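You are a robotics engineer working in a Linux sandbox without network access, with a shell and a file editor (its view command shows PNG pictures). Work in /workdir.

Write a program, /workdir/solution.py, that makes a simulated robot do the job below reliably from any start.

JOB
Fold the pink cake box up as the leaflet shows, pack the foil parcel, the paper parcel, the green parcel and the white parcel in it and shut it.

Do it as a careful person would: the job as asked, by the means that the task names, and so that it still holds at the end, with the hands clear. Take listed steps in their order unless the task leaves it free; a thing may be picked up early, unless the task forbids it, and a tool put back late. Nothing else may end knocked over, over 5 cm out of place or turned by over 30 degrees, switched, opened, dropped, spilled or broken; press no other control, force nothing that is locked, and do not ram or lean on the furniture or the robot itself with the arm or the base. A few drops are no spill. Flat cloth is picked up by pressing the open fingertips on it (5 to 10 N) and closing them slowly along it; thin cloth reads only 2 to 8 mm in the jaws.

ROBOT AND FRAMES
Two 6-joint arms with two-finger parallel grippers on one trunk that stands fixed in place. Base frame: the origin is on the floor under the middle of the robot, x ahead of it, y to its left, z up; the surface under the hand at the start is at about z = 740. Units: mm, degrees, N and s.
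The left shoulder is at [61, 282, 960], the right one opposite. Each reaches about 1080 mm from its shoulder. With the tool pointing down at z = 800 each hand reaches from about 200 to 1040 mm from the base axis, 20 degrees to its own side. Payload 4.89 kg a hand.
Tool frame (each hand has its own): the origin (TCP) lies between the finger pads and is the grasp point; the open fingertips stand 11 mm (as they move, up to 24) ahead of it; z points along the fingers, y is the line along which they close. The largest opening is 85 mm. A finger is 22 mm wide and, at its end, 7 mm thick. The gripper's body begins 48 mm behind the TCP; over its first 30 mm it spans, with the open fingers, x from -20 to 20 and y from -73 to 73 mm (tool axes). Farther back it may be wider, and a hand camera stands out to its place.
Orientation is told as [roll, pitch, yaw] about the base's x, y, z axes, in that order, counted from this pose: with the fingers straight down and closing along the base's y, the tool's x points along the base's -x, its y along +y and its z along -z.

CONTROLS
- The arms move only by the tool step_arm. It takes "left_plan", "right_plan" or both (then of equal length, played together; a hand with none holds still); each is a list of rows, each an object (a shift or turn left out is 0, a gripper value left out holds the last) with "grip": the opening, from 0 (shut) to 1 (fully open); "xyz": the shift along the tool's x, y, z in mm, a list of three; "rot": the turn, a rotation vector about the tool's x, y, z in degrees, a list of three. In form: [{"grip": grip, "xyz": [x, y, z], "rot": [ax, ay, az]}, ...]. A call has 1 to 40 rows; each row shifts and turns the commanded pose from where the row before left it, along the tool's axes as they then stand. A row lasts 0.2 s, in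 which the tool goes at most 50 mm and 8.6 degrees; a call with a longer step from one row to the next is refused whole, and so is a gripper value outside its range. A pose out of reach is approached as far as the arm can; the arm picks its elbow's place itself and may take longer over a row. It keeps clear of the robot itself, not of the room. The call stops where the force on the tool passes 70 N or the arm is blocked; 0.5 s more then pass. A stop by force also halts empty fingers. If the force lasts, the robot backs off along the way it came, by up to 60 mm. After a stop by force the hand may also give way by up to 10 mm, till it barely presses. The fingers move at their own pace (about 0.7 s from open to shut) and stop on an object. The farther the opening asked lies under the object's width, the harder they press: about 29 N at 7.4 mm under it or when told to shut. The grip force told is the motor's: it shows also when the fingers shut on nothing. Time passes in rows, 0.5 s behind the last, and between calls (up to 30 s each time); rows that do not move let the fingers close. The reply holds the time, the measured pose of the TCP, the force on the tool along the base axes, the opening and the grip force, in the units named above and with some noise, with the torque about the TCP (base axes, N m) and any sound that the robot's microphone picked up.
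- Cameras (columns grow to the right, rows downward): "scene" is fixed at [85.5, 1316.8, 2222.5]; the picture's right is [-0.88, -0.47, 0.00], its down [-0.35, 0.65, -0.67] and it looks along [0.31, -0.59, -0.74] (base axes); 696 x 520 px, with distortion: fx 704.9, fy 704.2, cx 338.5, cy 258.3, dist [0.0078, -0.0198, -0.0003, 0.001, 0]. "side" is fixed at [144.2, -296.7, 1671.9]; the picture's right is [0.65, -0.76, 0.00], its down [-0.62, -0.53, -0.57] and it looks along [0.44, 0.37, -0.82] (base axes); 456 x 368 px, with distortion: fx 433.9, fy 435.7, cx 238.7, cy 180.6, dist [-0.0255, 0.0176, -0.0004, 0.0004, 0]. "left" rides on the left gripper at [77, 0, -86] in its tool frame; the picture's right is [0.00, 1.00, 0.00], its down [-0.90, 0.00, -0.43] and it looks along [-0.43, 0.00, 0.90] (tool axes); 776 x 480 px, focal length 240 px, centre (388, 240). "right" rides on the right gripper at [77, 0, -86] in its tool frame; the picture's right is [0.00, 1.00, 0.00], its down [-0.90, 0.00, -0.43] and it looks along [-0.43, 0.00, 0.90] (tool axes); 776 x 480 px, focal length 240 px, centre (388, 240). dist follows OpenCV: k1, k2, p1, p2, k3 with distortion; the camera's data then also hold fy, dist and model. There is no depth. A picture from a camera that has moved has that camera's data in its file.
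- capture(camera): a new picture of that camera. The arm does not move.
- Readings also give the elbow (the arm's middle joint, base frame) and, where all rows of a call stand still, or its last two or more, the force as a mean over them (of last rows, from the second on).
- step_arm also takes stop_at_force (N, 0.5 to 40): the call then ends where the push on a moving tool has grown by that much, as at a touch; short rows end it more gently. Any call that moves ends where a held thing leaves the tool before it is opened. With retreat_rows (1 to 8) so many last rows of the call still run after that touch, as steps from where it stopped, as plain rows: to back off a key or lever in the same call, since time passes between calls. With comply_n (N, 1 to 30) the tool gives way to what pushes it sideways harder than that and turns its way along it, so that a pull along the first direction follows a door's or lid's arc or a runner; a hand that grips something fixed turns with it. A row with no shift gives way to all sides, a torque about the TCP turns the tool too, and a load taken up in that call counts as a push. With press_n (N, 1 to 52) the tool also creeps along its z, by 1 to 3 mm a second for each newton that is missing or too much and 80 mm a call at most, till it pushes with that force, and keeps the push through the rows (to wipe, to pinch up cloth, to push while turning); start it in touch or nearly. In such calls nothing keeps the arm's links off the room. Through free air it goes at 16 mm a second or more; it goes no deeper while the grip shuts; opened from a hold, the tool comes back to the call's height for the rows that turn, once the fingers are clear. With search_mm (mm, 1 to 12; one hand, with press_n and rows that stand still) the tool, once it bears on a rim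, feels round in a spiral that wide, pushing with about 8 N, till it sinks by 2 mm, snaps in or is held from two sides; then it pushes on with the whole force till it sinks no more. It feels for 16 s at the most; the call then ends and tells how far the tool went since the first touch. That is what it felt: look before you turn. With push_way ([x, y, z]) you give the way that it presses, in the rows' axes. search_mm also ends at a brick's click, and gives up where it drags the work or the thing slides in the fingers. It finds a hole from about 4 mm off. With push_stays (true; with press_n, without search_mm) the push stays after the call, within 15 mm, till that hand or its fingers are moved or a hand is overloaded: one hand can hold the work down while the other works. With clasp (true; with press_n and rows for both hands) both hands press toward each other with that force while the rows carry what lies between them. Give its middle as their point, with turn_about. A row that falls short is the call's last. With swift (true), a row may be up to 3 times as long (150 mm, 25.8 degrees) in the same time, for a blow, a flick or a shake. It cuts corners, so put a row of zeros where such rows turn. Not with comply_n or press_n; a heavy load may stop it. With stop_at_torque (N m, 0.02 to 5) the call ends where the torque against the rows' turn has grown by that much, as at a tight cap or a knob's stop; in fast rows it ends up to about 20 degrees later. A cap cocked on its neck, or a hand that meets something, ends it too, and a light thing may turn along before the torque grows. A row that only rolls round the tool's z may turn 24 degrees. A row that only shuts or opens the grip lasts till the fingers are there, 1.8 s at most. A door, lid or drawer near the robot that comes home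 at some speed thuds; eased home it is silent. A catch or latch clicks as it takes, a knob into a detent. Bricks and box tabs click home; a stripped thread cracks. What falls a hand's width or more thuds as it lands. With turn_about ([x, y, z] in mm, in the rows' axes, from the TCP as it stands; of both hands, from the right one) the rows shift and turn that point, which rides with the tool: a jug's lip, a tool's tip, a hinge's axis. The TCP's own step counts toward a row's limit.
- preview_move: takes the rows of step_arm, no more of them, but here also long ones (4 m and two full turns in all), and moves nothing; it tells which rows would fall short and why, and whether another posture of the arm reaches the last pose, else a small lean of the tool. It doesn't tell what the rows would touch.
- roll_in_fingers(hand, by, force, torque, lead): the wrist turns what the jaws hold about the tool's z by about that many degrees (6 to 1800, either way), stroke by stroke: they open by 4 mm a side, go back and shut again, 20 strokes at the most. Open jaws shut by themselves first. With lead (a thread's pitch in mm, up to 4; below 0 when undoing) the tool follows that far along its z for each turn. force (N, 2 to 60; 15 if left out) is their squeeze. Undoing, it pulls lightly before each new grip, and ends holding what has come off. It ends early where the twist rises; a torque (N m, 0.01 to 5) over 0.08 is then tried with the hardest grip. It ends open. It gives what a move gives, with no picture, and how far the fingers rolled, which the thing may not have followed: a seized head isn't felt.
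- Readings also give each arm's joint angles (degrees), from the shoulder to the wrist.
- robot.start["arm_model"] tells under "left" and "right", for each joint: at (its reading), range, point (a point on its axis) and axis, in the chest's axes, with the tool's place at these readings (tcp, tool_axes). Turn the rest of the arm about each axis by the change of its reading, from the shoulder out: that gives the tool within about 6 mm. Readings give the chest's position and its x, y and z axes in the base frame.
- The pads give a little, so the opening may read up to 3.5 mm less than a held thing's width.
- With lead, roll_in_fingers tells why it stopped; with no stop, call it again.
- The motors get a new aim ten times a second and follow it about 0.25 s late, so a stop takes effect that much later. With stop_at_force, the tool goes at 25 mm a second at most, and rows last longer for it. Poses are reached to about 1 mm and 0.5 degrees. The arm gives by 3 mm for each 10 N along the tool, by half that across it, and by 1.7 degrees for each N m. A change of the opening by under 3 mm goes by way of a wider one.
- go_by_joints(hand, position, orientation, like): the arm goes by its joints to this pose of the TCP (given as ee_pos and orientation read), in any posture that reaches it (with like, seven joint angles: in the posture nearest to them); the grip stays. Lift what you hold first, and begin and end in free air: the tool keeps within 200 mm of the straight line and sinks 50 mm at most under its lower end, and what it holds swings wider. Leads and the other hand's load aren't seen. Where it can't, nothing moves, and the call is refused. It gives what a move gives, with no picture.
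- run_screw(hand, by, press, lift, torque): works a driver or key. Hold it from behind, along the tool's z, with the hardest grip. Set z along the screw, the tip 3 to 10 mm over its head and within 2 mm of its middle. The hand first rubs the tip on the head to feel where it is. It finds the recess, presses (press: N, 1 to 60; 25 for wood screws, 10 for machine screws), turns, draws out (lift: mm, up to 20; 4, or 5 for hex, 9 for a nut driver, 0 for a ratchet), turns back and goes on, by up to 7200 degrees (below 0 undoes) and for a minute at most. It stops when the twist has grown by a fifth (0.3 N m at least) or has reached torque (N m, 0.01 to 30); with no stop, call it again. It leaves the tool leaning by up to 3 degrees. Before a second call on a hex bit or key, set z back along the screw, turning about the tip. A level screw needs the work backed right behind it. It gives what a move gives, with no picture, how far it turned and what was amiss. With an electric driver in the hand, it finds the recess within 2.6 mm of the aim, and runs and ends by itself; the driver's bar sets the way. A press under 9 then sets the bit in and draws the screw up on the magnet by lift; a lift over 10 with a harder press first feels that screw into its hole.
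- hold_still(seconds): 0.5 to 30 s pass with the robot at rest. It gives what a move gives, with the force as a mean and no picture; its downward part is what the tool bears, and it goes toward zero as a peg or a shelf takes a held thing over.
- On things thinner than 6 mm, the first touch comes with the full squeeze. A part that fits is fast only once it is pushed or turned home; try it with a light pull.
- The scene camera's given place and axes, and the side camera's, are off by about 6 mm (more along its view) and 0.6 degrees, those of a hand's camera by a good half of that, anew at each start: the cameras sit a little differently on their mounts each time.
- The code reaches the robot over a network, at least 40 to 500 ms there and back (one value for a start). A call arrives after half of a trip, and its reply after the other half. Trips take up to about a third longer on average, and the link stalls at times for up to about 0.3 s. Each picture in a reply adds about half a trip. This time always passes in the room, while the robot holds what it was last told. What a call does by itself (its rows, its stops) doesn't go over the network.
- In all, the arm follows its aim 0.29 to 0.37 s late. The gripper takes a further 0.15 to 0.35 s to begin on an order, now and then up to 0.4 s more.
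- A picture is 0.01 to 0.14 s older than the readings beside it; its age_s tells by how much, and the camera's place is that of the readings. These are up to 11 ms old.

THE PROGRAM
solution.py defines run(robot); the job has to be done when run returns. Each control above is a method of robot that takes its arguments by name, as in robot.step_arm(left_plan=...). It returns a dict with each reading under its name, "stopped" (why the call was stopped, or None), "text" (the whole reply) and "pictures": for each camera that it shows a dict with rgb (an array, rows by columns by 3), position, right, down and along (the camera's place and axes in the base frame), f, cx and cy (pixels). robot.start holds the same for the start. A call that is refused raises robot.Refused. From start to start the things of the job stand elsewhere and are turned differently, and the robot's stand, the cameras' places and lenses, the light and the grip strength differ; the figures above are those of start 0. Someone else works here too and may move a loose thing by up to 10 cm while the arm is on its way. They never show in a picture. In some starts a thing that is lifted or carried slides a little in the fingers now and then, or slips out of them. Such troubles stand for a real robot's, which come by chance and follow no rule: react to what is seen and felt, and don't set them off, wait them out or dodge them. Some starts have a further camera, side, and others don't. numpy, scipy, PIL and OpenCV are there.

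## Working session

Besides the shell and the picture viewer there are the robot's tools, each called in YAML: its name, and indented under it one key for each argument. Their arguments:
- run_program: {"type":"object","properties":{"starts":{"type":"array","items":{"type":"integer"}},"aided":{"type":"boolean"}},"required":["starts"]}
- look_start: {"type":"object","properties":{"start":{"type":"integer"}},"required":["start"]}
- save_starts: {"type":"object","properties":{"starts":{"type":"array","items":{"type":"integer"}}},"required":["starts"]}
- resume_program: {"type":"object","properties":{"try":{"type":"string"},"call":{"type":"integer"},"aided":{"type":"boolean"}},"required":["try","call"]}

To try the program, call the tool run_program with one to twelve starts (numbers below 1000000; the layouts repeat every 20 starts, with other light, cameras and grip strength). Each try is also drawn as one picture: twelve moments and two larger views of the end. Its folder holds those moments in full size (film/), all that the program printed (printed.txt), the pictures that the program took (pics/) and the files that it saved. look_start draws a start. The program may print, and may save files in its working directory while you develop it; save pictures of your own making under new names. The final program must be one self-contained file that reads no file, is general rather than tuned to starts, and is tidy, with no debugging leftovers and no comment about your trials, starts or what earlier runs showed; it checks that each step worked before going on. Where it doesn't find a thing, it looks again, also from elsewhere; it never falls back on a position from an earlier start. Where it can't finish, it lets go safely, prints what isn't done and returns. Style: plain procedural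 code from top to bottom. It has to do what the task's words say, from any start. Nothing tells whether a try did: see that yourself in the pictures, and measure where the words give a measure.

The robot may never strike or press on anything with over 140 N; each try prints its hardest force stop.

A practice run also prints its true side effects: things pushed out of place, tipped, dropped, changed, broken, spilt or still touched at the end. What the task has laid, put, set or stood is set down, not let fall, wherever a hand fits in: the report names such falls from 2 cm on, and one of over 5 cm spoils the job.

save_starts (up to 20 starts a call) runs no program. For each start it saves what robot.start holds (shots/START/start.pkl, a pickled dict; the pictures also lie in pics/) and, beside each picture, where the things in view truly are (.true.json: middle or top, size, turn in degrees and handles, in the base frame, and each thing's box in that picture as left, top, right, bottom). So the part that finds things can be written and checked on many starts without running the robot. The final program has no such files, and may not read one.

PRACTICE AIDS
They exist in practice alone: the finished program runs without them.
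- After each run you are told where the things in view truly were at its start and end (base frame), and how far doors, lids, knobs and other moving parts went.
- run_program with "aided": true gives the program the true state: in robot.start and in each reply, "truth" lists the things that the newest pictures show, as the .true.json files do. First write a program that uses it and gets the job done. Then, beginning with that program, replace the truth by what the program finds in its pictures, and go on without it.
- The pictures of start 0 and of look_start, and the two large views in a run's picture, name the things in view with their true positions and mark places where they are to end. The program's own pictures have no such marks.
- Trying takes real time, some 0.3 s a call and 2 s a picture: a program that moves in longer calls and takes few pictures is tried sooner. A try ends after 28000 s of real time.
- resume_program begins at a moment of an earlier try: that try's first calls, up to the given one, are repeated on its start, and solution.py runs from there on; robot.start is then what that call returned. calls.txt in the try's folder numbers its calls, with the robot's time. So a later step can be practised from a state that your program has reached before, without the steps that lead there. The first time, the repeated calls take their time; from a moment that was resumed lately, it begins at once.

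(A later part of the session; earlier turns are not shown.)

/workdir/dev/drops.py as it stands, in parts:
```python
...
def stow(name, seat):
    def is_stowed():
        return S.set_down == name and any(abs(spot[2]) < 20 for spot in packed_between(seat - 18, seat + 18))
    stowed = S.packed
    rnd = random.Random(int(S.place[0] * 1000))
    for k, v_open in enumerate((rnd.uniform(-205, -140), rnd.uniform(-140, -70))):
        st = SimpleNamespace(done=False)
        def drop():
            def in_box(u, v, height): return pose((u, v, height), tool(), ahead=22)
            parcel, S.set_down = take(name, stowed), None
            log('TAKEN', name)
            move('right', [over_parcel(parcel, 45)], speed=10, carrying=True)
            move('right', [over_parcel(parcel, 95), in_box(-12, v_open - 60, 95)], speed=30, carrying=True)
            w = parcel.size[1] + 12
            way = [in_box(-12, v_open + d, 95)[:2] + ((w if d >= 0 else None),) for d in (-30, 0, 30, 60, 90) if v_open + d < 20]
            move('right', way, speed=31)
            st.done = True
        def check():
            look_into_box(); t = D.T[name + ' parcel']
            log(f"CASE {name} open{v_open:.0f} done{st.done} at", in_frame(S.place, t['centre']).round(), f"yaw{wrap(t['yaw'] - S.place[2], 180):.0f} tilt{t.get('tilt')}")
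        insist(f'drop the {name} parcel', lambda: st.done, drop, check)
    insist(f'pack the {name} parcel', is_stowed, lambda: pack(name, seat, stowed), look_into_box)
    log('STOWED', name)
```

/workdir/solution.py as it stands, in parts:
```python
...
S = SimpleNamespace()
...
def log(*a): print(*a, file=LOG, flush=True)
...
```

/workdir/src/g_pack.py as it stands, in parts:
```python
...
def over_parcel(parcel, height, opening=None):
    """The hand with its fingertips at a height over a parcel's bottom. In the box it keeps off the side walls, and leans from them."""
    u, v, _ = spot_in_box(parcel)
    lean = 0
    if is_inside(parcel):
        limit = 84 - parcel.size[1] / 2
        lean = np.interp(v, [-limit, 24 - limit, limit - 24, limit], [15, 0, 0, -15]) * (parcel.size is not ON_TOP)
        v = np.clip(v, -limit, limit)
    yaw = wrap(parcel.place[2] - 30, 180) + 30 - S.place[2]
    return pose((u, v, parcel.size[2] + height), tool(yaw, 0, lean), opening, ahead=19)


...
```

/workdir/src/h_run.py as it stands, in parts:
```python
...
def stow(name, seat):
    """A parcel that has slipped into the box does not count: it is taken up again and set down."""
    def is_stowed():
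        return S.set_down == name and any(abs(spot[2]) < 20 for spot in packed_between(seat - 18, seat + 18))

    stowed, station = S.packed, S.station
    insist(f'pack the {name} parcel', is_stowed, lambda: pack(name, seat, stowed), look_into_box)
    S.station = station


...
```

```bash
cd /workdir; python3 - <<'EOF'
p='src/g_pack.py'; s=open(p).read()
a="np.interp(v, [-limit, 24 - limit, limit - 24, limit], [15, 0, 0, -15])"
assert a in s
s=s.replace(a,"np.interp(v, [-limit, 32 - limit, limit - 32, limit], [17, 0, 0, -17])")
open(p,'w').write(s)
p='dev/drops.py'; s=open(p).read()
s=s.replace("stowed = S.packed\n","stowed, station = S.packed, S.station\n")
s=s.replace("rnd = random.Random(int(S.place[0] * 1000))","rnd = random.Random(int(S.place[0] * 1e6))")
s=s.replace("enumerate((rnd.uniform(-205, -140), rnd.uniform(-140, -70)))","enumerate((rnd.uniform(-205, -60),))")
s=s.replace("    log('STOWED', name)","    S.station = station\n    log('STOWED', name)")
open(p,'w').write(s)
EOF
cat dev/drops.py; sed -n '/^def hover_over/,/^def is_centred/p' src/g_pack.py; ./mk && cat dev/drops.py >> solution.py; python3 -m pyflakes solution.py 2>&1 | head; python3 -c "import ast;ast.parse(open('/workdir/solution.py').read())"
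```

```text
import random
def stow(name, seat):
    def is_stowed():
        return S.set_down == name and any(abs(spot[2]) < 20 for spot in packed_between(seat - 18, seat + 18))
    stowed, station = S.packed, S.station
    rnd = random.Random(int(S.place[0] * 1e6))
    for k, v_open in enumerate((rnd.uniform(-205, -60),)):
        st = SimpleNamespace(done=False)
        def drop():
            def in_box(u, v, height): return pose((u, v, height), tool(), ahead=22)
            parcel, S.set_down = take(name, stowed), None
            log('TAKEN', name)
            move('right', [over_parcel(parcel, 45)], speed=10, carrying=True)
            move('right', [over_parcel(parcel, 95), in_box(-12, v_open - 60, 95)], speed=30, carrying=True)
            w = parcel.size[1] + 12
            way = [in_box(-12, v_open + d, 95)[:2] + ((w if d >= 0 else None),) for d in (-30, 0, 30, 60, 90) if v_open + d < 20]
            move('right', way, speed=31)
            st.done = True
        def check():
            look_into_box(); t = D.T[name + ' parcel']
            log(f"CASE {name} open{v_open:.0f} done{st.done} at", in_frame(S.place, t['centre']).round(), f"yaw{wrap(t['yaw'] - S.place[2], 180):.0f} tilt{t.get('tilt')}")
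        insist(f'drop the {name} parcel', lambda: st.done, drop, check)
    insist(f'pack the {name} parcel', is_stowed, lambda: pack(name, seat, stowed), look_into_box)
    S.station = station
    log('STOWED', name)
def hover_over(name, stowed):
    """Finds a parcel, and holds the open hand over it till a close picture shows it lying there.

    Foil and white paper can pass for each other, from afar above all; the foil parcel is stowed on the left."""
    def find(view, middle, span, names, below=None):
        parcels = find_parcels(view, middle, span, close=bool(below))
        for parcel in parcels:
            if below and parcel.name == 'unknown' and apart(parcel, below) < 15:
                parcel.name = below.name
        loose = [parcel for parcel in parcels if all(np.linalg.norm((spot_in_box(parcel) - spot)[:2]) > 15 for spot in stowed if spot[1] > 0)]
        return sorted((parcel for parcel in loose if parcel.name in names), key=lambda parcel: 0.1 * (parcel.name != name) - parcel.merit)

    def close_look(parcel, names):
        for _ in range(3):
            reach('right', over_parcel(parcel, 110, 85), 200)
            seen = min(find(snap('right'), parcel.place, 120, names, parcel), key=lambda seen: apart(seen, parcel), default=None)
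            if not seen or apart(seen, parcel) < 15 and seen.merit > (0.65 if name in ALIKE else 0.55):
                return seen
            parcel = seen

    alike = [name, ALIKE.get(name)]
    lookouts = [(530, -150, 0), (560, -260, 90), (400, -200, 0), (640, -120, 0)]
    lookouts.insert(0 if len(S.packed) > len(stowed) else 2, (*on_table(S.place, (0, -70, 0))[:2], 90))
    for count, (x, y, yaw) in enumerate(lookouts):
        view = view_from('right', x, y, 400, yaw)
        for parcel in find(view, to_plane(view, vec(388, 165)[None], TABLE)[0], 270, alike)[:3]:
            parcel = close_look(parcel, [name] if name == 'foil' and count < 2 else alike)
            if parcel:
                return parcel
    raise Trouble(f'the {name} parcel was not found')


def is_centred(parcel):
python3.13: No module named pyflakes
```

run_program:
  starts: [100,101,102,103,104,105,106,107,110,112,174,178]
  aided: true

```text
start 100: the program ran to its end; ended at 1817 s after 581 calls; force stops 0; side effects: cb paper was dropped, not set down; paper parcel was let fall 6 cm into its place; picture: runs/063_start100/film.png
truly, at the start (base frame, mm): pink cake box middle [616.0, 230.0, 741.0], turned -99.0 degrees; foil parcel middle [575.0, -91.0, 754.0], turned 163.0 degrees; pink cake box inside top [620.0, 230.0, 742.0], turned -99.0 degrees; paper parcel middle [559.0, -150.0, 754.0], turned 162.0 degrees; green parcel middle [542.0, -210.0, 754.0], turned 161.0 degrees; white parcel middle [526.0, -270.0, 754.0], turned 160.0 degrees; pink cake box front wall middle [519.0, 245.0, 741.0], turned to 0.0 degrees (shut 90.0, open 0.0); pink cake box right front ear middle [500.0, 113.0, 741.0], turned to -0.0 degrees (shut 90.0, open 0.0);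 pink cake box right outer wall middle [595.0, 94.0, 741.0], turned to 0.0 degrees (shut 90.0, open 0.0); pink cake box left front ear middle [541.0, 376.0, 741.0], turned to -0.0 degrees (shut 90.0, open 0.0); pink cake box right wall top middle [590.0, 60.0, 741.0], turned to 0.0 degrees (shut 90.0, open 0.0); pink cake box left outer wall middle [637.0, 367.0, 741.0], turned to 0.0 degrees (shut 90.0, open 0.0); pink cake box back wall middle [713.0, 215.0, 741.0], turned to -0.0 degrees (shut 90.0, open 0.0); pink cake box right inner wall middle [585.0, 26.0, 741.0], turned to 0.0 degrees (shut 90.0, open 0.0); serving tray middle [550.0, -180.0, 745.0], turned 162.0 degrees; pink cake box right back ear middle [691.0, 84.0, 741.0], turned to 0.0 degrees (shut 90.0, open 0.0)
truly, at the end (base frame, mm): pink cake box middle [472.0, 160.0, 741.0], turned -80.0 degrees; foil parcel middle [458.0, 230.0, 752.0], turned -168.0 degrees; pink cake box inside top [476.0, 161.0, 742.0], turned -80.0 degrees; paper parcel middle [489.0, 91.0, 752.0], turned -170.0 degrees; green parcel middle [467.0, 195.0, 752.0], turned -168.0 degrees; white parcel middle [479.0, 143.0, 752.0], turned -169.0 degrees; serving tray middle [550.0, -180.0, 745.0], turned 162.0 degrees; pink cake box right wall top middle [491.0, 58.0, 805.0], turned to 82.0 degrees (shut 90.0, open 0.0); pink cake box right front ear middle [452.0, 51.0, 774.0], turned to 89.6 degrees (shut 90.0, open 0.0); pink cake box right lid wing middle [488.0, 64.0, 778.0], turned to 89.1 degrees (shut 90.0, open 0.0); pink cake box right outer wall middle [491.0, 56.0, 773.0], turned to 89.6 degrees (shut 90.0, open 0.0); pink cake box right inner wall middle [490.0, 61.0, 774.0], turned to 97.4 degrees (shut 90.0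, open 0.0); pink cake box right back ear middle [526.0, 65.0, 771.0], turned to 89.6 degrees (shut 90.0, open 0.0)
truly, parts that move: pink cake box front wall turns from 90 (shut) to 0 (open) degrees: 0 at the start, 0 to 149.3 on the way, 84.7 at the end; pink cake box right front ear turns from 90 (shut) to 0 (open) degrees: -0 at the start, -20.3 to 141.6 on the way, 89.6 at the end; pink cake box right outer wall turns from 90 (shut) to 0 (open) degrees: 0 at the start, -0.3 to 90.4 on the way, 89.6 at the end; pink cake box left front ear turns from 90 (shut) to 0 (open) degrees: -0 at the start, -20.3 to 141.3 on the way, 89.6 at the end; pink cake box right wall top turns from 90 (shut) to 0 (open) degrees: 0 at the start, -0.5 to 88.5 on the way, 82 at the end; pink cake box left outer wall turns from 90 (shut) to 0 (open) degrees: 0 at the start, -0.1 to 90.5 on the way, 89.6 at the end; pink cake box back wall turns from 90 (shut) to 0 (open) degrees: -0 at the start, -0.1 to 157.3 on the way, 91.2 at the end; pink cake box right inner wall turns from 90 (shut) to 0 (open) degrees: 0 at the start, 0 to 125.3 on the way, 97.4 at the end
The box is folded, packed and shut.

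start 101: the program ran to its end; ended at 1890 s after 638 calls; force stops 0; side effects: none; picture: runs/063_start101/film.png
truly, at the start (base frame, mm): pink cake box middle [466.0, 247.0, 741.0], turned -35.0 degrees; foil parcel middle [748.0, -115.0, 754.0], turned 95.0 degrees; pink cake box inside top [468.0, 251.0, 742.0], turned -35.0 degrees; paper parcel middle [687.0, -122.0, 754.0], turned 94.0 degrees; green parcel middle [625.0, -129.0, 754.0], turned 93.0 degrees; white parcel middle [564.0, -136.0, 754.0], turned 92.0 degrees; serving tray middle [656.0, -125.0, 745.0], turned 94.0 degrees; pink cake box back wall middle [523.0, 327.0, 741.0], turned to -0.0 degrees (shut 90.0, open 0.0); pink cake box right outer wall middle [579.0, 167.0, 741.0], turned to 0.0 degrees (shut 90.0, open 0.0); pink cake box front wall middle [409.0, 168.0, 741.0], turned to 0.0 degrees (shut 90.0, open 0.0); pink cake box right back ear middle [631.0, 249.0, 741.0], turned to 0.0 degrees (shut 90.0, open 0.0); pink cake box right wall top middle [606.0, 147.0, 741.0], turned to 0.0 degrees (shut 90.0, open 0.0); pink cake box right front ear middle [518.0, 91.0, 741.0], turned to -0.0 degrees (shut 90.0, open 0.0); pink cake box left outer wall middle [354.0, 327.0, 741.0], turned to 0.0 degrees (shut 90.0, open 0.0); pink cake box right inner wall middle [634.0, 128.0, 741.0], turned to 0.0 degrees (shut 90.0, open 0.0); pink cake box lid middle [579.0, 406.0, 741.0], turned to 0.0 degrees (shut 90.0, open 0.0)
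truly, at the end (base frame, mm): pink cake box middle [458.0, 157.0, 741.0], turned -79.0 degrees; foil parcel middle [448.0, 227.0, 752.0], turned 9.0 degrees; pink cake box inside top [461.0, 157.0, 742.0], turned -79.0 degrees; paper parcel middle [476.0, 87.0, 752.0], turned 9.0 degrees; green parcel middle [457.0, 191.0, 752.0], turned 9.0 degrees; white parcel middle [466.0, 140.0, 752.0], turned 9.0 degrees; pink cake box right wall top middle [477.0, 55.0, 805.0], turned to 80.8 degrees (shut 90.0, open 0.0); pink cake box right front ear middle [438.0, 48.0, 774.0], turned to 89.6 degrees (shut 90.0, open 0.0); pink cake box right lid wing middle [474.0, 60.0, 778.0], turned to 89.1 degrees (shut 90.0, open 0.0); pink cake box right outer wall middle [477.0, 53.0, 773.0], turned to 89.6 degrees (shut 90.0, open 0.0); pink cake box right inner wall middle [476.0, 58.0, 774.0], turned to 98.5 degrees (shut 90.0, open 0.0); pink cake box right back ear middle [512.0, 62.0, 771.0], turned to 89.6 degrees (shut 90.0, open 0.0); serving tray middle [656.0, -125.0, 745.0], turned 94.0 degrees; pink cake box lid middle [457.0, 157.0, 803.0], turned to 90.6 degrees (shut 90.0, open 0.0)
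truly, parts that move: pink cake box back wall turns from 90 (shut) to 0 (open) degrees: -0 at the start, -0.1 to 155.7 on the way, 91.2 at the end; pink cake box right outer wall turns from 90 (shut) to 0 (open) degrees: 0 at the start, -0.1 to 90.4 on the way, 89.6 at the end; pink cake box front wall turns from 90 (shut) to 0 (open) degrees: 0 at the start, 0 to 149 on the way, 85 at the end; pink cake box right back ear turns from 90 (shut) to 0 (open) degrees: 0 at the start, -51.6 to 139.3 on the way, 89.6 at the end; pink cake box right wall top turns from 90 (shut) to 0 (open) degrees: 0 at the start, -0.6 to 87.8 on the way, 80.8 at the end; pink cake box right front ear turns from 90 (shut) to 0 (open) degrees: -0 at the start, -19.3 to 141.1 on the way, 89.6 at the end; pink cake box left outer wall turns from 90 (shut) to 0 (open) degrees: 0 at the start, -0.1 to 90.4 on the way, 89.6 at the end; pink cake box right inner wall turns from 90 (shut) to 0 (open) degrees: 0 at the start, 0 to 127.1 on the way, 98.5 at the end
The box is folded, packed and shut.

start 102: the program ran to its end; ended at 1784 s after 579 calls; force stops 0; side effects: none; picture: runs/063_start102/film.png
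truly, at the start (base frame, mm): pink cake box middle [435.0, 213.0, 741.0], turned -115.0 degrees; foil parcel middle [418.0, -214.0, 754.0], turned -55.0 degrees; pink cake box inside top [439.0, 211.0, 742.0], turned -115.0 degrees; paper parcel middle [468.0, -176.0, 754.0], turned -56.0 degrees; green parcel middle [518.0, -139.0, 754.0], turned -57.0 degrees; white parcel middle [567.0, -102.0, 754.0], turned -58.0 degrees; pink cake box left lid wing middle [665.0, 239.0, 741.0], turned to 0.0 degrees (shut 90.0, open 0.0); pink cake box left back ear middle [579.0, 292.0, 741.0], turned to 0.0 degrees (shut 90.0, open 0.0); pink cake box lid middle [612.0, 130.0, 741.0], turned to 0.0 degrees (shut 90.0, open 0.0); pink cake box back wall middle [524.0, 171.0, 741.0], turned to -0.0 degrees (shut 90.0, open 0.0); pink cake box left outer wall middle [494.0, 338.0, 741.0], turned to 0.0 degrees (shut 90.0, open 0.0); pink cake box left wall top middle [508.0, 369.0, 741.0], turned to 0.0 degrees (shut 90.0, open 0.0); pink cake box left inner wall middle [523.0, 399.0, 741.0], turned to 0.0 degrees (shut 90.0, open 0.0); pink cake box tuck flap middle [697.0, 90.0, 741.0], turned to -0.0 degrees (shut 90.0, open 0.0); serving tray middle [493.0, -158.0, 745.0], turned -56.0 degrees; blue dish cloth middle [640.0, -498.0, 759.0], its own corners [[735.0, -559.0, 743.0], [688.0, -467.0, 742.0], [603.0, -407.0, 741.0], [598.0, -608.0, 742.0]], 26% lying open
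truly, at the end (base frame, mm): pink cake box middle [468.0, 183.0, 741.0], turned -78.0 degrees; foil parcel middle [452.0, 251.0, 752.0], turned 13.0 degrees; pink cake box inside top [472.0, 184.0, 742.0], turned -78.0 degrees; paper parcel middle [488.0, 113.0, 752.0], turned 11.0 degrees; green parcel middle [466.0, 217.0, 752.0], turned 13.0 degrees; white parcel middle [476.0, 165.0, 752.0], turned 12.0 degrees; serving tray middle [493.0, -158.0, 745.0], turned -56.0 degrees; pink cake box right wall top middle [489.0, 81.0, 805.0], turned to 83.1 degrees (shut 90.0, open 0.0); pink cake box right front ear middle [451.0, 73.0, 774.0], turned to 89.6 degrees (shut 90.0, open 0.0); pink cake box right outer wall middle [490.0, 79.0, 773.0], turned to 89.6 degrees (shut 90.0, open 0.0); pink cake box right lid wing middle [486.0, 87.0, 778.0], turned to 89.1 degrees (shut 90.0, open 0.0); pink cake box right inner wall middle [489.0, 84.0, 774.0], turned to 96.2 degrees (shut 90.0, open 0.0); pink cake box right back ear middle [524.0, 89.0, 771.0], turned to 89.6 degrees (shut 90.0, open 0.0)
truly, parts that move: pink cake box left lid wing turns from 90 (shut) to 0 (open) degrees: 0 at the start, 0 to 150.8 on the way, 89.9 at the end; pink cake box left back ear turns from 90 (shut) to 0 (open) degrees: 0 at the start, -30.6 to 139 on the way, 89.6 at the end; pink cake box lid turns from 90 (shut) to 0 (open) degrees: 0 at the start, -55.5 to 90.6 on the way, 90.6 at the end; pink cake box back wall turns from 90 (shut) to 0 (open) degrees: -0 at the start, -0.1 to 156.8 on the way, 91.2 at the end; pink cake box left outer wall turns from 90 (shut) to 0 (open) degrees: 0 at the start, -0.1 to 90.4 on the way, 89.6 at the end; pink cake box left wall top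 turns from 90 (shut) to 0 (open) degrees: 0 at the start, -0.6 to 90.8 on the way, 85.2 at the end; pink cake box left inner wall turns from 90 (shut) to 0 (open) degrees: 0 at the start, 0 to 130.9 on the way, 94.2 at the end; pink cake box tuck flap turns from 90 (shut) to 0 (open) degrees: -0 at the start, -23.9 to 114.4 on the way, 88.9 at the end
The box is folded, packed and shut.

start 103: the program ran to its end; ended at 1640 s after 564 calls; force stops 0; side effects: green parcel was let fall 2 cm into its place; picture: runs/063_start103/film.png
truly, at the start (base frame, mm): pink cake box middle [491.0, 273.0, 741.0], turned -84.0 degrees; foil parcel middle [670.0, -20.0, 754.0], turned 171.0 degrees; pink cake box inside top [495.0, 274.0, 742.0], turned -84.0 degrees; paper parcel middle [662.0, -82.0, 754.0], turned 170.0 degrees; green parcel middle [655.0, -143.0, 754.0], turned 169.0 degrees; white parcel middle [648.0, -205.0, 754.0], turned 168.0 degrees; serving tray middle [658.0, -112.0, 745.0], turned 170.0 degrees; pink cake box back wall middle [588.0, 284.0, 741.0], turned to -0.0 degrees (shut 90.0, open 0.0); pink cake box lid middle [684.0, 295.0, 741.0], turned to 0.0 degrees (shut 90.0, open 0.0); pink cake box left back ear middle [572.0, 416.0, 741.0], turned to 0.0 degrees (shut 90.0, open 0.0); pink cake box left lid wing middle [673.0, 416.0, 741.0], turned to 0.0 degrees (shut 90.0, open 0.0); pink cake box left outer wall middle [475.0, 411.0, 741.0], turned to 0.0 degrees (shut 90.0, open 0.0); pink cake box right back ear middle [601.0, 152.0, 741.0], turned to 0.0 degrees (shut 90.0, open 0.0); pink cake box left wall top middle [472.0, 445.0, 741.0], turned to 0.0 degrees (shut 90.0, open 0.0); pink cake box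 right inner wall middle [513.0, 69.0, 741.0], turned to 0.0 degrees (shut 90.0, open 0.0); pink cake box right lid wing middle [700.0, 174.0, 741.0], turned to 0.0 degrees (shut 90.0, open 0.0)
truly, at the end (base frame, mm): pink cake box middle [468.0, 162.0, 741.0], turned -80.0 degrees; foil parcel middle [459.0, 231.0, 752.0], turned -168.0 degrees; pink cake box inside top [472.0, 163.0, 742.0], turned -80.0 degrees; paper parcel middle [486.0, 93.0, 752.0], turned -171.0 degrees; green parcel middle [476.0, 59.0, 816.0], turned -170.0 degrees; white parcel middle [648.0, -205.0, 754.0], turned 168.0 degrees; pink cake box right lid wing middle [576.0, 81.0, 873.0], turned to 85.6 degrees (shut 90.0, open 0.0); pink cake box right wall top middle [486.0, 60.0, 805.0], turned to 85.8 degrees (shut 90.0, open 0.0); pink cake box right front ear middle [448.0, 53.0, 774.0], turned to 89.5 degrees (shut 90.0, open 0.0); pink cake box right outer wall middle [487.0, 58.0, 773.0], turned to 89.6 degrees (shut 90.0, open 0.0); pink cake box right inner wall middle [486.0, 63.0, 774.0], turned to 93.6 degrees (shut 90.0, open 0.0); pink cake box right back ear middle [525.0, 68.0, 774.0], turned to 89.5 degrees (shut 90.0, open 0.0); serving tray middle [658.0, -112.0, 745.0], turned 170.0 degrees; pink cake box tuck flap middle [605.0, 188.0, 937.0], turned to 54.1 degrees (shut 90.0, open 0.0); red tea towel middle [458.0, -452.0, 758.0], its own corners [[450.0, -553.0, 741.0], [399.0, -440.0, 743.0], [418.0, -353.0, 745.0], [564.0, -444.0, 741.0]], 21% lying open
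truly, parts that move: pink cake box back wall turns from 90 (shut) to 0 (open) degrees: -0 at the start, -0.1 to 156.6 on the way, 84.5 at the end; pink cake box lid turns from 90 (shut) to 0 (open) degrees: 0 at the start, -54.6 to 1 on the way, -30.8 at the end; pink cake box left back ear turns from 90 (shut) to 0 (open) degrees: 0 at the start, -29.7 to 140 on the way, 89.5 at the end; pink cake box left lid wing turns from 90 (shut) to 0 (open) degrees: 0 at the start, 0 to 145.2 on the way, 86.2 at the end; pink cake box left outer wall turns from 90 (shut) to 0 (open) degrees: 0 at the start, -0.1 to 90.8 on the way, 89.6 at the end; pink cake box right back ear turns from 90 (shut) to 0 (open) degrees: 0 at the start, -54.8 to 139.3 on the way, 89.5 at the end; pink cake box left wall top turns from 90 (shut) to 0 (open) degrees: 0 at the start, -0.6 to 88.9 on the way, 82.1 at the end; pink cake box right inner wall turns from 90 (shut) to 0 (open) degrees: 0 at the start, 0 to 123.9 on the way, 93.6 at the end
While trying to pack the green parcel: the green parcel was not found
While trying to pack the green parcel: the green parcel was not found
While trying to pack the green parcel: the green parcel was not found
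While trying to pack the green parcel: the green parcel was not found
While trying to pack the green parcel: the green parcel was not found
While trying to pack the green parcel: the green parcel was not found
Not done, nor what follows it: pack the green parcel

start 104: the program ran to its end; ended at 1815 s after 627 calls; force stops 0; side effects: none; picture: runs/063_start104/film.png
truly, at the start (base frame, mm): pink cake box middle [575.0, 193.0, 741.0], turned -113.0 degrees; foil parcel middle [546.0, -113.0, 754.0], turned -142.0 degrees; pink cake box inside top [579.0, 192.0, 742.0], turned -113.0 degrees; paper parcel middle [586.0, -160.0, 754.0], turned -143.0 degrees; green parcel middle [626.0, -208.0, 754.0], turned -144.0 degrees; white parcel middle [665.0, -255.0, 754.0], turned -145.0 degrees; serving tray middle [605.0, -184.0, 745.0], turned -143.0 degrees; blue dish cloth middle [690.0, -497.0, 759.0], its own corners [[785.0, -558.0, 743.0], [738.0, -466.0, 742.0], [653.0, -406.0, 741.0], [649.0, -608.0, 742.0]], 26% lying open; pink cake box front wall middle [486.0, 232.0, 741.0], turned to 0.0 degrees (shut 90.0, open 0.0); pink cake box right front ear middle [434.0, 109.0, 741.0], turned to -0.0 degrees (shut 90.0, open 0.0); pink cake box right outer wall middle [521.0, 67.0, 741.0], turned to 0.0 degrees (shut 90.0, open 0.0); pink cake box back wall middle [665.0, 154.0, 741.0], turned to -0.0 degrees (shut 90.0, open 0.0); pink cake box left front ear middle [540.0, 354.0, 741.0], turned to -0.0 degrees (shut 90.0, open 0.0); pink cake box left outer wall middle [630.0, 320.0, 741.0], turned to 0.0 degrees (shut 90.0, open 0.0); pink cake box right wall top middle [507.0, 35.0, 741.0], turned to 0.0 degrees (shut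 90.0, open 0.0); pink cake box right back ear middle [611.0, 33.0, 741.0], turned to 0.0 degrees (shut 90.0, open 0.0)
truly, at the end (base frame, mm): pink cake box middle [452.0, 159.0, 741.0], turned -80.0 degrees; foil parcel middle [443.0, 229.0, 752.0], turned -170.0 degrees; pink cake box inside top [456.0, 159.0, 742.0], turned -80.0 degrees; paper parcel middle [469.0, 89.0, 752.0], turned -171.0 degrees; green parcel middle [448.0, 195.0, 752.0], turned -170.0 degrees; white parcel middle [459.0, 143.0, 752.0], turned -169.0 degrees; pink cake box right wall top middle [470.0, 57.0, 805.0], turned to 83.1 degrees (shut 90.0, open 0.0); serving tray middle [605.0, -184.0, 745.0], turned -143.0 degrees; pink cake box right front ear middle [432.0, 50.0, 774.0], turned to 89.6 degrees (shut 90.0, open 0.0); pink cake box right outer wall middle [471.0, 54.0, 773.0], turned to 89.6 degrees (shut 90.0, open 0.0); pink cake box right lid wing middle [468.0, 62.0, 778.0], turned to 89.3 degrees (shut 90.0, open 0.0); pink cake box right inner wall middle [470.0, 59.0, 774.0], turned to 96.2 degrees (shut 90.0, open 0.0); pink cake box right back ear middle [505.0, 63.0, 771.0], turned to 89.6 degrees (shut 90.0, open 0.0)
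truly, parts that move: pink cake box front wall turns from 90 (shut) to 0 (open) degrees: 0 at the start, 0 to 149 on the way, 84.8 at the end; pink cake box right front ear turns from 90 (shut) to 0 (open) degrees: -0 at the start, -19.3 to 140.5 on the way, 89.6 at the end; pink cake box right outer wall turns from 90 (shut) to 0 (open) degrees: 0 at the start, -0.5 to 90.4 on the way, 89.6 at the end; pink cake box back wall turns from 90 (shut) to 0 (open) degrees: -0 at the start, -0.1 to 156 on the way, 91.2 at the end; pink cake box left front ear turns from 90 (shut) to 0 (open) degrees: -0 at the start, -19.3 to 142.2 on the way, 89.6 at the end; pink cake box left outer wall turns from 90 (shut) to 0 (open) degrees: 0 at the start, -0.1 to 90.4 on the way, 89.7 at the end; pink cake box right wall top turns from 90 (shut) to 0 (open) degrees: 0 at the start, -0.6 to 89.2 on the way, 83.1 at the end; pink cake box right back ear turns from 90 (shut) to 0 (open) degrees: 0 at the start, -52.7 to 141 on the way, 89.6 at the end
The box is folded, packed and shut.

start 105: the program ran to its end; ended at 1818 s after 588 calls; force stops 0; side effects: none; picture: runs/063_start105/film.png
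truly, at the start (base frame, mm): pink cake box middle [451.0, 199.0, 741.0], turned -91.0 degrees; foil parcel middle [745.0, -232.0, 754.0], turned 65.0 degrees; pink cake box inside top [455.0, 199.0, 742.0], turned -91.0 degrees; paper parcel middle [688.0, -208.0, 754.0], turned 64.0 degrees; green parcel middle [632.0, -183.0, 754.0], turned 63.0 degrees; white parcel middle [575.0, -159.0, 754.0], turned 62.0 degrees; serving tray middle [660.0, -195.0, 745.0], turned 64.0 degrees; pink cake box left lid wing middle [651.0, 318.0, 741.0], turned to 0.0 degrees (shut 90.0, open 0.0); pink cake box left back ear middle [550.0, 331.0, 741.0], turned to 0.0 degrees (shut 90.0, open 0.0); pink cake box lid middle [646.0, 196.0, 741.0], turned to 0.0 degrees (shut 90.0, open 0.0); blue dish cloth middle [640.0, -498.0, 759.0], its own corners [[735.0, -559.0, 743.0], [688.0, -467.0, 742.0], [603.0, -407.0, 741.0], [598.0, -608.0, 742.0]], 26% lying open; pink cake box tuck flap middle [740.0, 194.0, 741.0], turned to -0.0 degrees (shut 90.0, open 0.0); pink cake box back wall middle [550.0, 197.0, 741.0], turned to -0.0 degrees (shut 90.0, open 0.0); cake box leaflet middle [846.0, 535.0, 873.0], turned -78.0 degrees; red tea towel middle [408.0, -502.0, 758.0], its own corners [[400.0, -603.0, 741.0], [349.0, -490.0, 743.0], [368.0, -403.0, 745.0], [514.0, -494.0, 741.0]], 21% lying open; pink cake box right inner wall middle [448.0, -7.0, 741.0], turned to 0.0 degrees (shut 90.0, open 0.0)
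truly, at the end (base frame, mm): pink cake box middle [454.0, 160.0, 741.0], turned -79.0 degrees; foil parcel middle [445.0, 229.0, 752.0], turned 11.0 degrees; pink cake box inside top [458.0, 160.0, 742.0], turned -79.0 degrees; paper parcel middle [471.0, 91.0, 752.0], turned 11.0 degrees; green parcel middle [453.0, 194.0, 752.0], turned 12.0 degrees; white parcel middle [464.0, 142.0, 752.0], turned 12.0 degrees; pink cake box right wall top middle [474.0, 58.0, 805.0], turned to 81.6 degrees (shut 90.0, open 0.0); pink cake box right front ear middle [435.0, 50.0, 774.0], turned to 89.6 degrees (shut 90.0, open 0.0); pink cake box right outer wall middle [474.0, 55.0, 773.0], turned to 89.6 degrees (shut 90.0, open 0.0); pink cake box right lid wing middle [471.0, 63.0, 778.0], turned to 89.1 degrees (shut 90.0, open 0.0); pink cake box right inner wall middle [473.0, 61.0, 774.0], turned to 97.7 degrees (shut 90.0, open 0.0); pink cake box right back ear middle [509.0, 65.0, 771.0], turned to 89.6 degrees (shut 90.0, open 0.0); serving tray middle [660.0, -195.0, 745.0], turned 64.0 degrees
truly, parts that move: pink cake box left lid wing turns from 90 (shut) to 0 (open) degrees: 0 at the start, 0 to 149.6 on the way, 89.1 at the end; pink cake box left back ear turns from 90 (shut) to 0 (open) degrees: 0 at the start, -27 to 139.2 on the way, 89.6 at the end; pink cake box lid turns from 90 (shut) to 0 (open) degrees: 0 at the start, -53.8 to 90.6 on the way, 90.6 at the end; pink cake box tuck flap turns from 90 (shut) to 0 (open) degrees: -0 at the start, -22.4 to 118.7 on the way, 88.9 at the end; pink cake box back wall turns from 90 (shut) to 0 (open) degrees: -0 at the start, -0.1 to 155.4 on the way, 91.2 at the end; pink cake box right inner wall turns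 from 90 (shut) to 0 (open) degrees: 0 at the start, 0 to 125.3 on the way, 97.7 at the end; pink cake box right wall top turns from 90 (shut) to 0 (open) degrees: 0 at the start, -0.5 to 87.9 on the way, 81.6 at the end; pink cake box right back ear turns from 90 (shut) to 0 (open) degrees: 0 at the start, -50.4 to 136.5 on the way, 89.6 at the end
The box is folded, packed and shut.

start 106: the program ran to its end; ended at 2124 s after 821 calls; force stops 0; side effects: green parcel was let fall 5 cm into its place; picture: runs/063_start106/film.png
truly, at the start (base frame, mm): pink cake box middle [550.0, 264.0, 741.0], turned -74.0 degrees; foil parcel middle [712.0, -103.0, 754.0], turned 132.0 degrees; pink cake box inside top [554.0, 265.0, 742.0], turned -74.0 degrees; paper parcel middle [668.0, -146.0, 754.0], turned 131.0 degrees; green parcel middle [623.0, -189.0, 754.0], turned 130.0 degrees; white parcel middle [578.0, -232.0, 754.0], turned 129.0 degrees; pink cake box right outer wall middle [589.0, 132.0, 741.0], turned to 0.0 degrees (shut 90.0, open 0.0); pink cake box back wall middle [645.0, 291.0, 741.0], turned to -0.0 degrees (shut 90.0, open 0.0); pink cake box right back ear middle [680.0, 163.0, 741.0], turned to 0.0 degrees (shut 90.0, open 0.0); pink cake box right wall top middle [599.0, 99.0, 741.0], turned to 0.0 degrees (shut 90.0, open 0.0); pink cake box front wall middle [457.0, 237.0, 741.0], turned to 0.0 degrees (shut 90.0, open 0.0); pink cake box right front ear middle [495.0, 109.0, 741.0], turned to -0.0 degrees (shut 90.0, open 0.0); pink cake box right inner wall middle [608.0, 66.0, 741.0], turned to 0.0 degrees (shut 90.0, open 0.0); serving tray middle [645.0, -167.0, 745.0], turned 131.0 degrees; pink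 cake box lid middle [738.0, 319.0, 741.0], turned to 0.0 degrees (shut 90.0, open 0.0); pink cake box right lid wing middle [774.0, 202.0, 741.0], turned to 0.0 degrees (shut 90.0, open 0.0)
truly, at the end (base frame, mm): pink cake box middle [476.0, 162.0, 741.0], turned -80.0 degrees; foil parcel middle [464.0, 233.0, 752.0], turned -168.0 degrees; pink cake box inside top [480.0, 163.0, 742.0], turned -80.0 degrees; paper parcel middle [493.0, 101.0, 760.0], turned -171.0 degrees; green parcel middle [479.0, 96.0, 788.0], turned -171.0 degrees; white parcel middle [578.0, -232.0, 754.0], turned 129.0 degrees; pink cake box right lid wing middle [583.0, 83.0, 874.0], turned to 90.0 degrees (shut 90.0, open 0.0); pink cake box right wall top middle [495.0, 60.0, 805.0], turned to 85.1 degrees (shut 90.0, open 0.0); pink cake box right front ear middle [456.0, 53.0, 774.0], turned to 89.5 degrees (shut 90.0, open 0.0); pink cake box right outer wall middle [495.0, 58.0, 773.0], turned to 89.6 degrees (shut 90.0, open 0.0); pink cake box right inner wall middle [494.0, 63.0, 774.0], turned to 94.2 degrees (shut 90.0, open 0.0); serving tray middle [645.0, -167.0, 745.0], turned 131.0 degrees; pink cake box right back ear middle [534.0, 68.0, 774.0], turned to 89.5 degrees (shut 90.0, open 0.0); pink cake box tuck flap middle [610.0, 187.0, 938.0], turned to 54.7 degrees (shut 90.0, open 0.0)
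truly, parts that move: pink cake box right outer wall turns from 90 (shut) to 0 (open) degrees: 0 at the start, -0.6 to 90.4 on the way, 89.6 at the end; pink cake box back wall turns from 90 (shut) to 0 (open) degrees: -0 at the start, -0.1 to 155.4 on the way, 84.7 at the end; pink cake box right back ear turns from 90 (shut) to 0 (open) degrees: 0 at the start, -50.4 to 137.4 on the way, 89.5 at the end; pink cake box right wall top turns from 90 (shut) to 0 (open) degrees: 0 at the start, -0.7 to 90.6 on the way, 85.1 at the end; pink cake box front wall turns from 90 (shut) to 0 (open) degrees: 0 at the start, 0 to 149.4 on the way, 84.8 at the end; pink cake box right front ear turns from 90 (shut) to 0 (open) degrees: -0 at the start, -20.5 to 143 on the way, 89.5 at the end; pink cake box right inner wall turns from 90 (shut) to 0 (open) degrees: 0 at the start, 0 to 125 on the way, 94.2 at the end; pink cake box lid turns from 90 (shut) to 0 (open) degrees: 0 at the start, -53.4 to 1 on the way, -29.7 at the end
While trying to pack the green parcel: the fingers did not get round the parcel
While trying to pack the green parcel: the fingers did not get round the parcel
While trying to pack the green parcel: the fingers did not get round the parcel
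While trying to pack the green parcel: the fingers did not get round the parcel
While trying to pack the green parcel: the fingers did not get round the parcel
While trying to pack the green parcel: the fingers did not get round the parcel
Not done, nor what follows it: pack the green parcel

start 107: the program ran to its end; ended at 2015 s after 696 calls; force stops 0; side effects: none; picture: runs/063_start107/film.png
truly, at the start (base frame, mm): pink cake box middle [567.0, 245.0, 741.0], turned 8.0 degrees; foil parcel middle [554.0, -30.0, 754.0], turned 179.0 degrees; pink cake box inside top [566.0, 249.0, 742.0], turned 8.0 degrees; paper parcel middle [555.0, -92.0, 754.0], turned 178.0 degrees; green parcel middle [556.0, -154.0, 754.0], turned 177.0 degrees; white parcel middle [558.0, -216.0, 754.0], turned 176.0 degrees; serving tray middle [555.0, -123.0, 745.0], turned 178.0 degrees; pink cake box back wall middle [552.0, 342.0, 741.0], turned to -0.0 degrees (shut 90.0, open 0.0); pink cake box right back ear middle [684.0, 360.0, 741.0], turned to 0.0 degrees (shut 90.0, open 0.0); pink cake box lid middle [538.0, 438.0, 741.0], turned to 0.0 degrees (shut 90.0, open 0.0); pink cake box right lid wing middle [659.0, 458.0, 741.0], turned to 0.0 degrees (shut 90.0, open 0.0); pink cake box right outer wall middle [703.0, 265.0, 741.0], turned to 0.0 degrees (shut 90.0, open 0.0); pink cake box right wall top middle [737.0, 270.0, 741.0], turned to 0.0 degrees (shut 90.0, open 0.0); blue dish cloth middle [640.0, -398.0, 759.0], its own corners [[735.0, -459.0, 743.0], [688.0, -367.0, 742.0], [603.0, -307.0, 741.0], [598.0, -508.0, 742.0]], 26% lying open; pink cake box tuck flap middle [525.0, 531.0, 741.0], turned to -0.0 degrees (shut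 90.0, open 0.0); pink cake box right inner wall middle [771.0, 275.0, 741.0], turned to 0.0 degrees (shut 90.0, open 0.0)
truly, at the end (base frame, mm): pink cake box middle [459.0, 178.0, 741.0], turned -80.0 degrees; pink cake box inside top [463.0, 179.0, 742.0], turned -80.0 degrees; green parcel middle [457.0, 214.0, 752.0], turned -170.0 degrees; white parcel middle [465.0, 161.0, 752.0], turned -170.0 degrees; serving tray middle [558.0, -130.0, 745.0], turned 179.0 degrees; pink cake box right wall top middle [478.0, 76.0, 805.0], turned to 82.3 degrees (shut 90.0, open 0.0); red tea towel middle [408.0, -402.0, 758.0], its own corners [[400.0, -503.0, 741.0], [349.0, -390.0, 743.0], [368.0, -303.0, 745.0], [514.0, -394.0, 741.0]], 21% lying open; pink cake box right front ear middle [439.0, 69.0, 774.0], turned to 89.6 degrees (shut 90.0, open 0.0); pink cake box right outer wall middle [478.0, 74.0, 773.0], turned to 89.6 degrees (shut 90.0, open 0.0); pink cake box right lid wing middle [475.0, 82.0, 778.0], turned to 89.1 degrees (shut 90.0, open 0.0); pink cake box right inner wall middle [477.0, 79.0, 774.0], turned to 97.0 degrees (shut 90.0, open 0.0); pink cake box right back ear middle [513.0, 83.0, 771.0], turned to 89.6 degrees (shut 90.0, open 0.0); cake box leaflet middle [795.0, 615.0, 873.0], turned -74.0 degrees
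truly, parts that move: pink cake box back wall turns from 90 (shut) to 0 (open) degrees: -0 at the start, -0.1 to 156.1 on the way, 91.2 at the end; pink cake box right back ear turns from 90 (shut) to 0 (open) degrees: 0 at the start, -53.1 to 136.5 on the way, 89.6 at the end; pink cake box lid turns from 90 (shut) to 0 (open) degrees: 0 at the start, -54.2 to 90.6 on the way, 90.6 at the end; pink cake box right lid wing turns from 90 (shut) to 0 (open) degrees: 0 at the start, 0 to 145.9 on the way, 89.1 at the end; pink cake box right outer wall turns from 90 (shut) to 0 (open) degrees: 0 at the start, -0.4 to 90.4 on the way, 89.6 at the end; pink cake box right wall top turns from 90 (shut) to 0 (open) degrees: 0 at the start, -0.6 to 88.7 on the way, 82.3 at the end; pink cake box tuck flap turns from 90 (shut) to 0 (open) degrees: -0 at the start, -11.4 to 116.2 on the way, 88.9 at the end; pink cake box right inner wall turns from 90 (shut) to 0 (open) degrees: 0 at the start, 0 to 125.4 on the way, 97 at the end
While trying to pack the paper parcel: the paper parcel was not found
While trying to pack the paper parcel: the paper parcel was not found
The box is folded, packed and shut.

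start 110: the program ran to its end; ended at 2097 s after 656 calls; force stops 0; side effects: cb wax was dropped, not set down; green parcel was let fall 5 cm into its place; picture: runs/063_start110/film.png
truly, at the start (base frame, mm): pink cake box middle [551.0, 243.0, 741.0], turned 35.0 degrees; foil parcel middle [584.0, -204.0, 754.0], turned -6.0 degrees; pink cake box inside top [549.0, 247.0, 742.0], turned 35.0 degrees; paper parcel middle [589.0, -143.0, 754.0], turned -7.0 degrees; green parcel middle [593.0, -81.0, 754.0], turned -8.0 degrees; white parcel middle [598.0, -19.0, 754.0], turned -9.0 degrees; pink cake box back wall middle [495.0, 324.0, 741.0], turned to -0.0 degrees (shut 90.0, open 0.0); pink cake box lid middle [440.0, 404.0, 741.0], turned to 0.0 degrees (shut 90.0, open 0.0); pink cake box right back ear middle [605.0, 399.0, 741.0], turned to 0.0 degrees (shut 90.0, open 0.0); pink cake box left back ear middle [387.0, 247.0, 741.0], turned to 0.0 degrees (shut 90.0, open 0.0); pink cake box right outer wall middle [664.0, 322.0, 741.0], turned to 0.0 degrees (shut 90.0, open 0.0); pink cake box left outer wall middle [438.0, 165.0, 741.0], turned to 0.0 degrees (shut 90.0, open 0.0); pink cake box front wall middle [607.0, 163.0, 741.0], turned to 0.0 degrees (shut 90.0, open 0.0); serving tray middle [591.0, -112.0, 745.0], turned -7.0 degrees; pink cake box right lid wing middle [539.0, 475.0, 741.0], turned to 0.0 degrees (shut 90.0, open 0.0); pink cake box left lid wing middle [338.0, 336.0, 741.0], turned to 0.0 degrees (shut 90.0, open 0.0)
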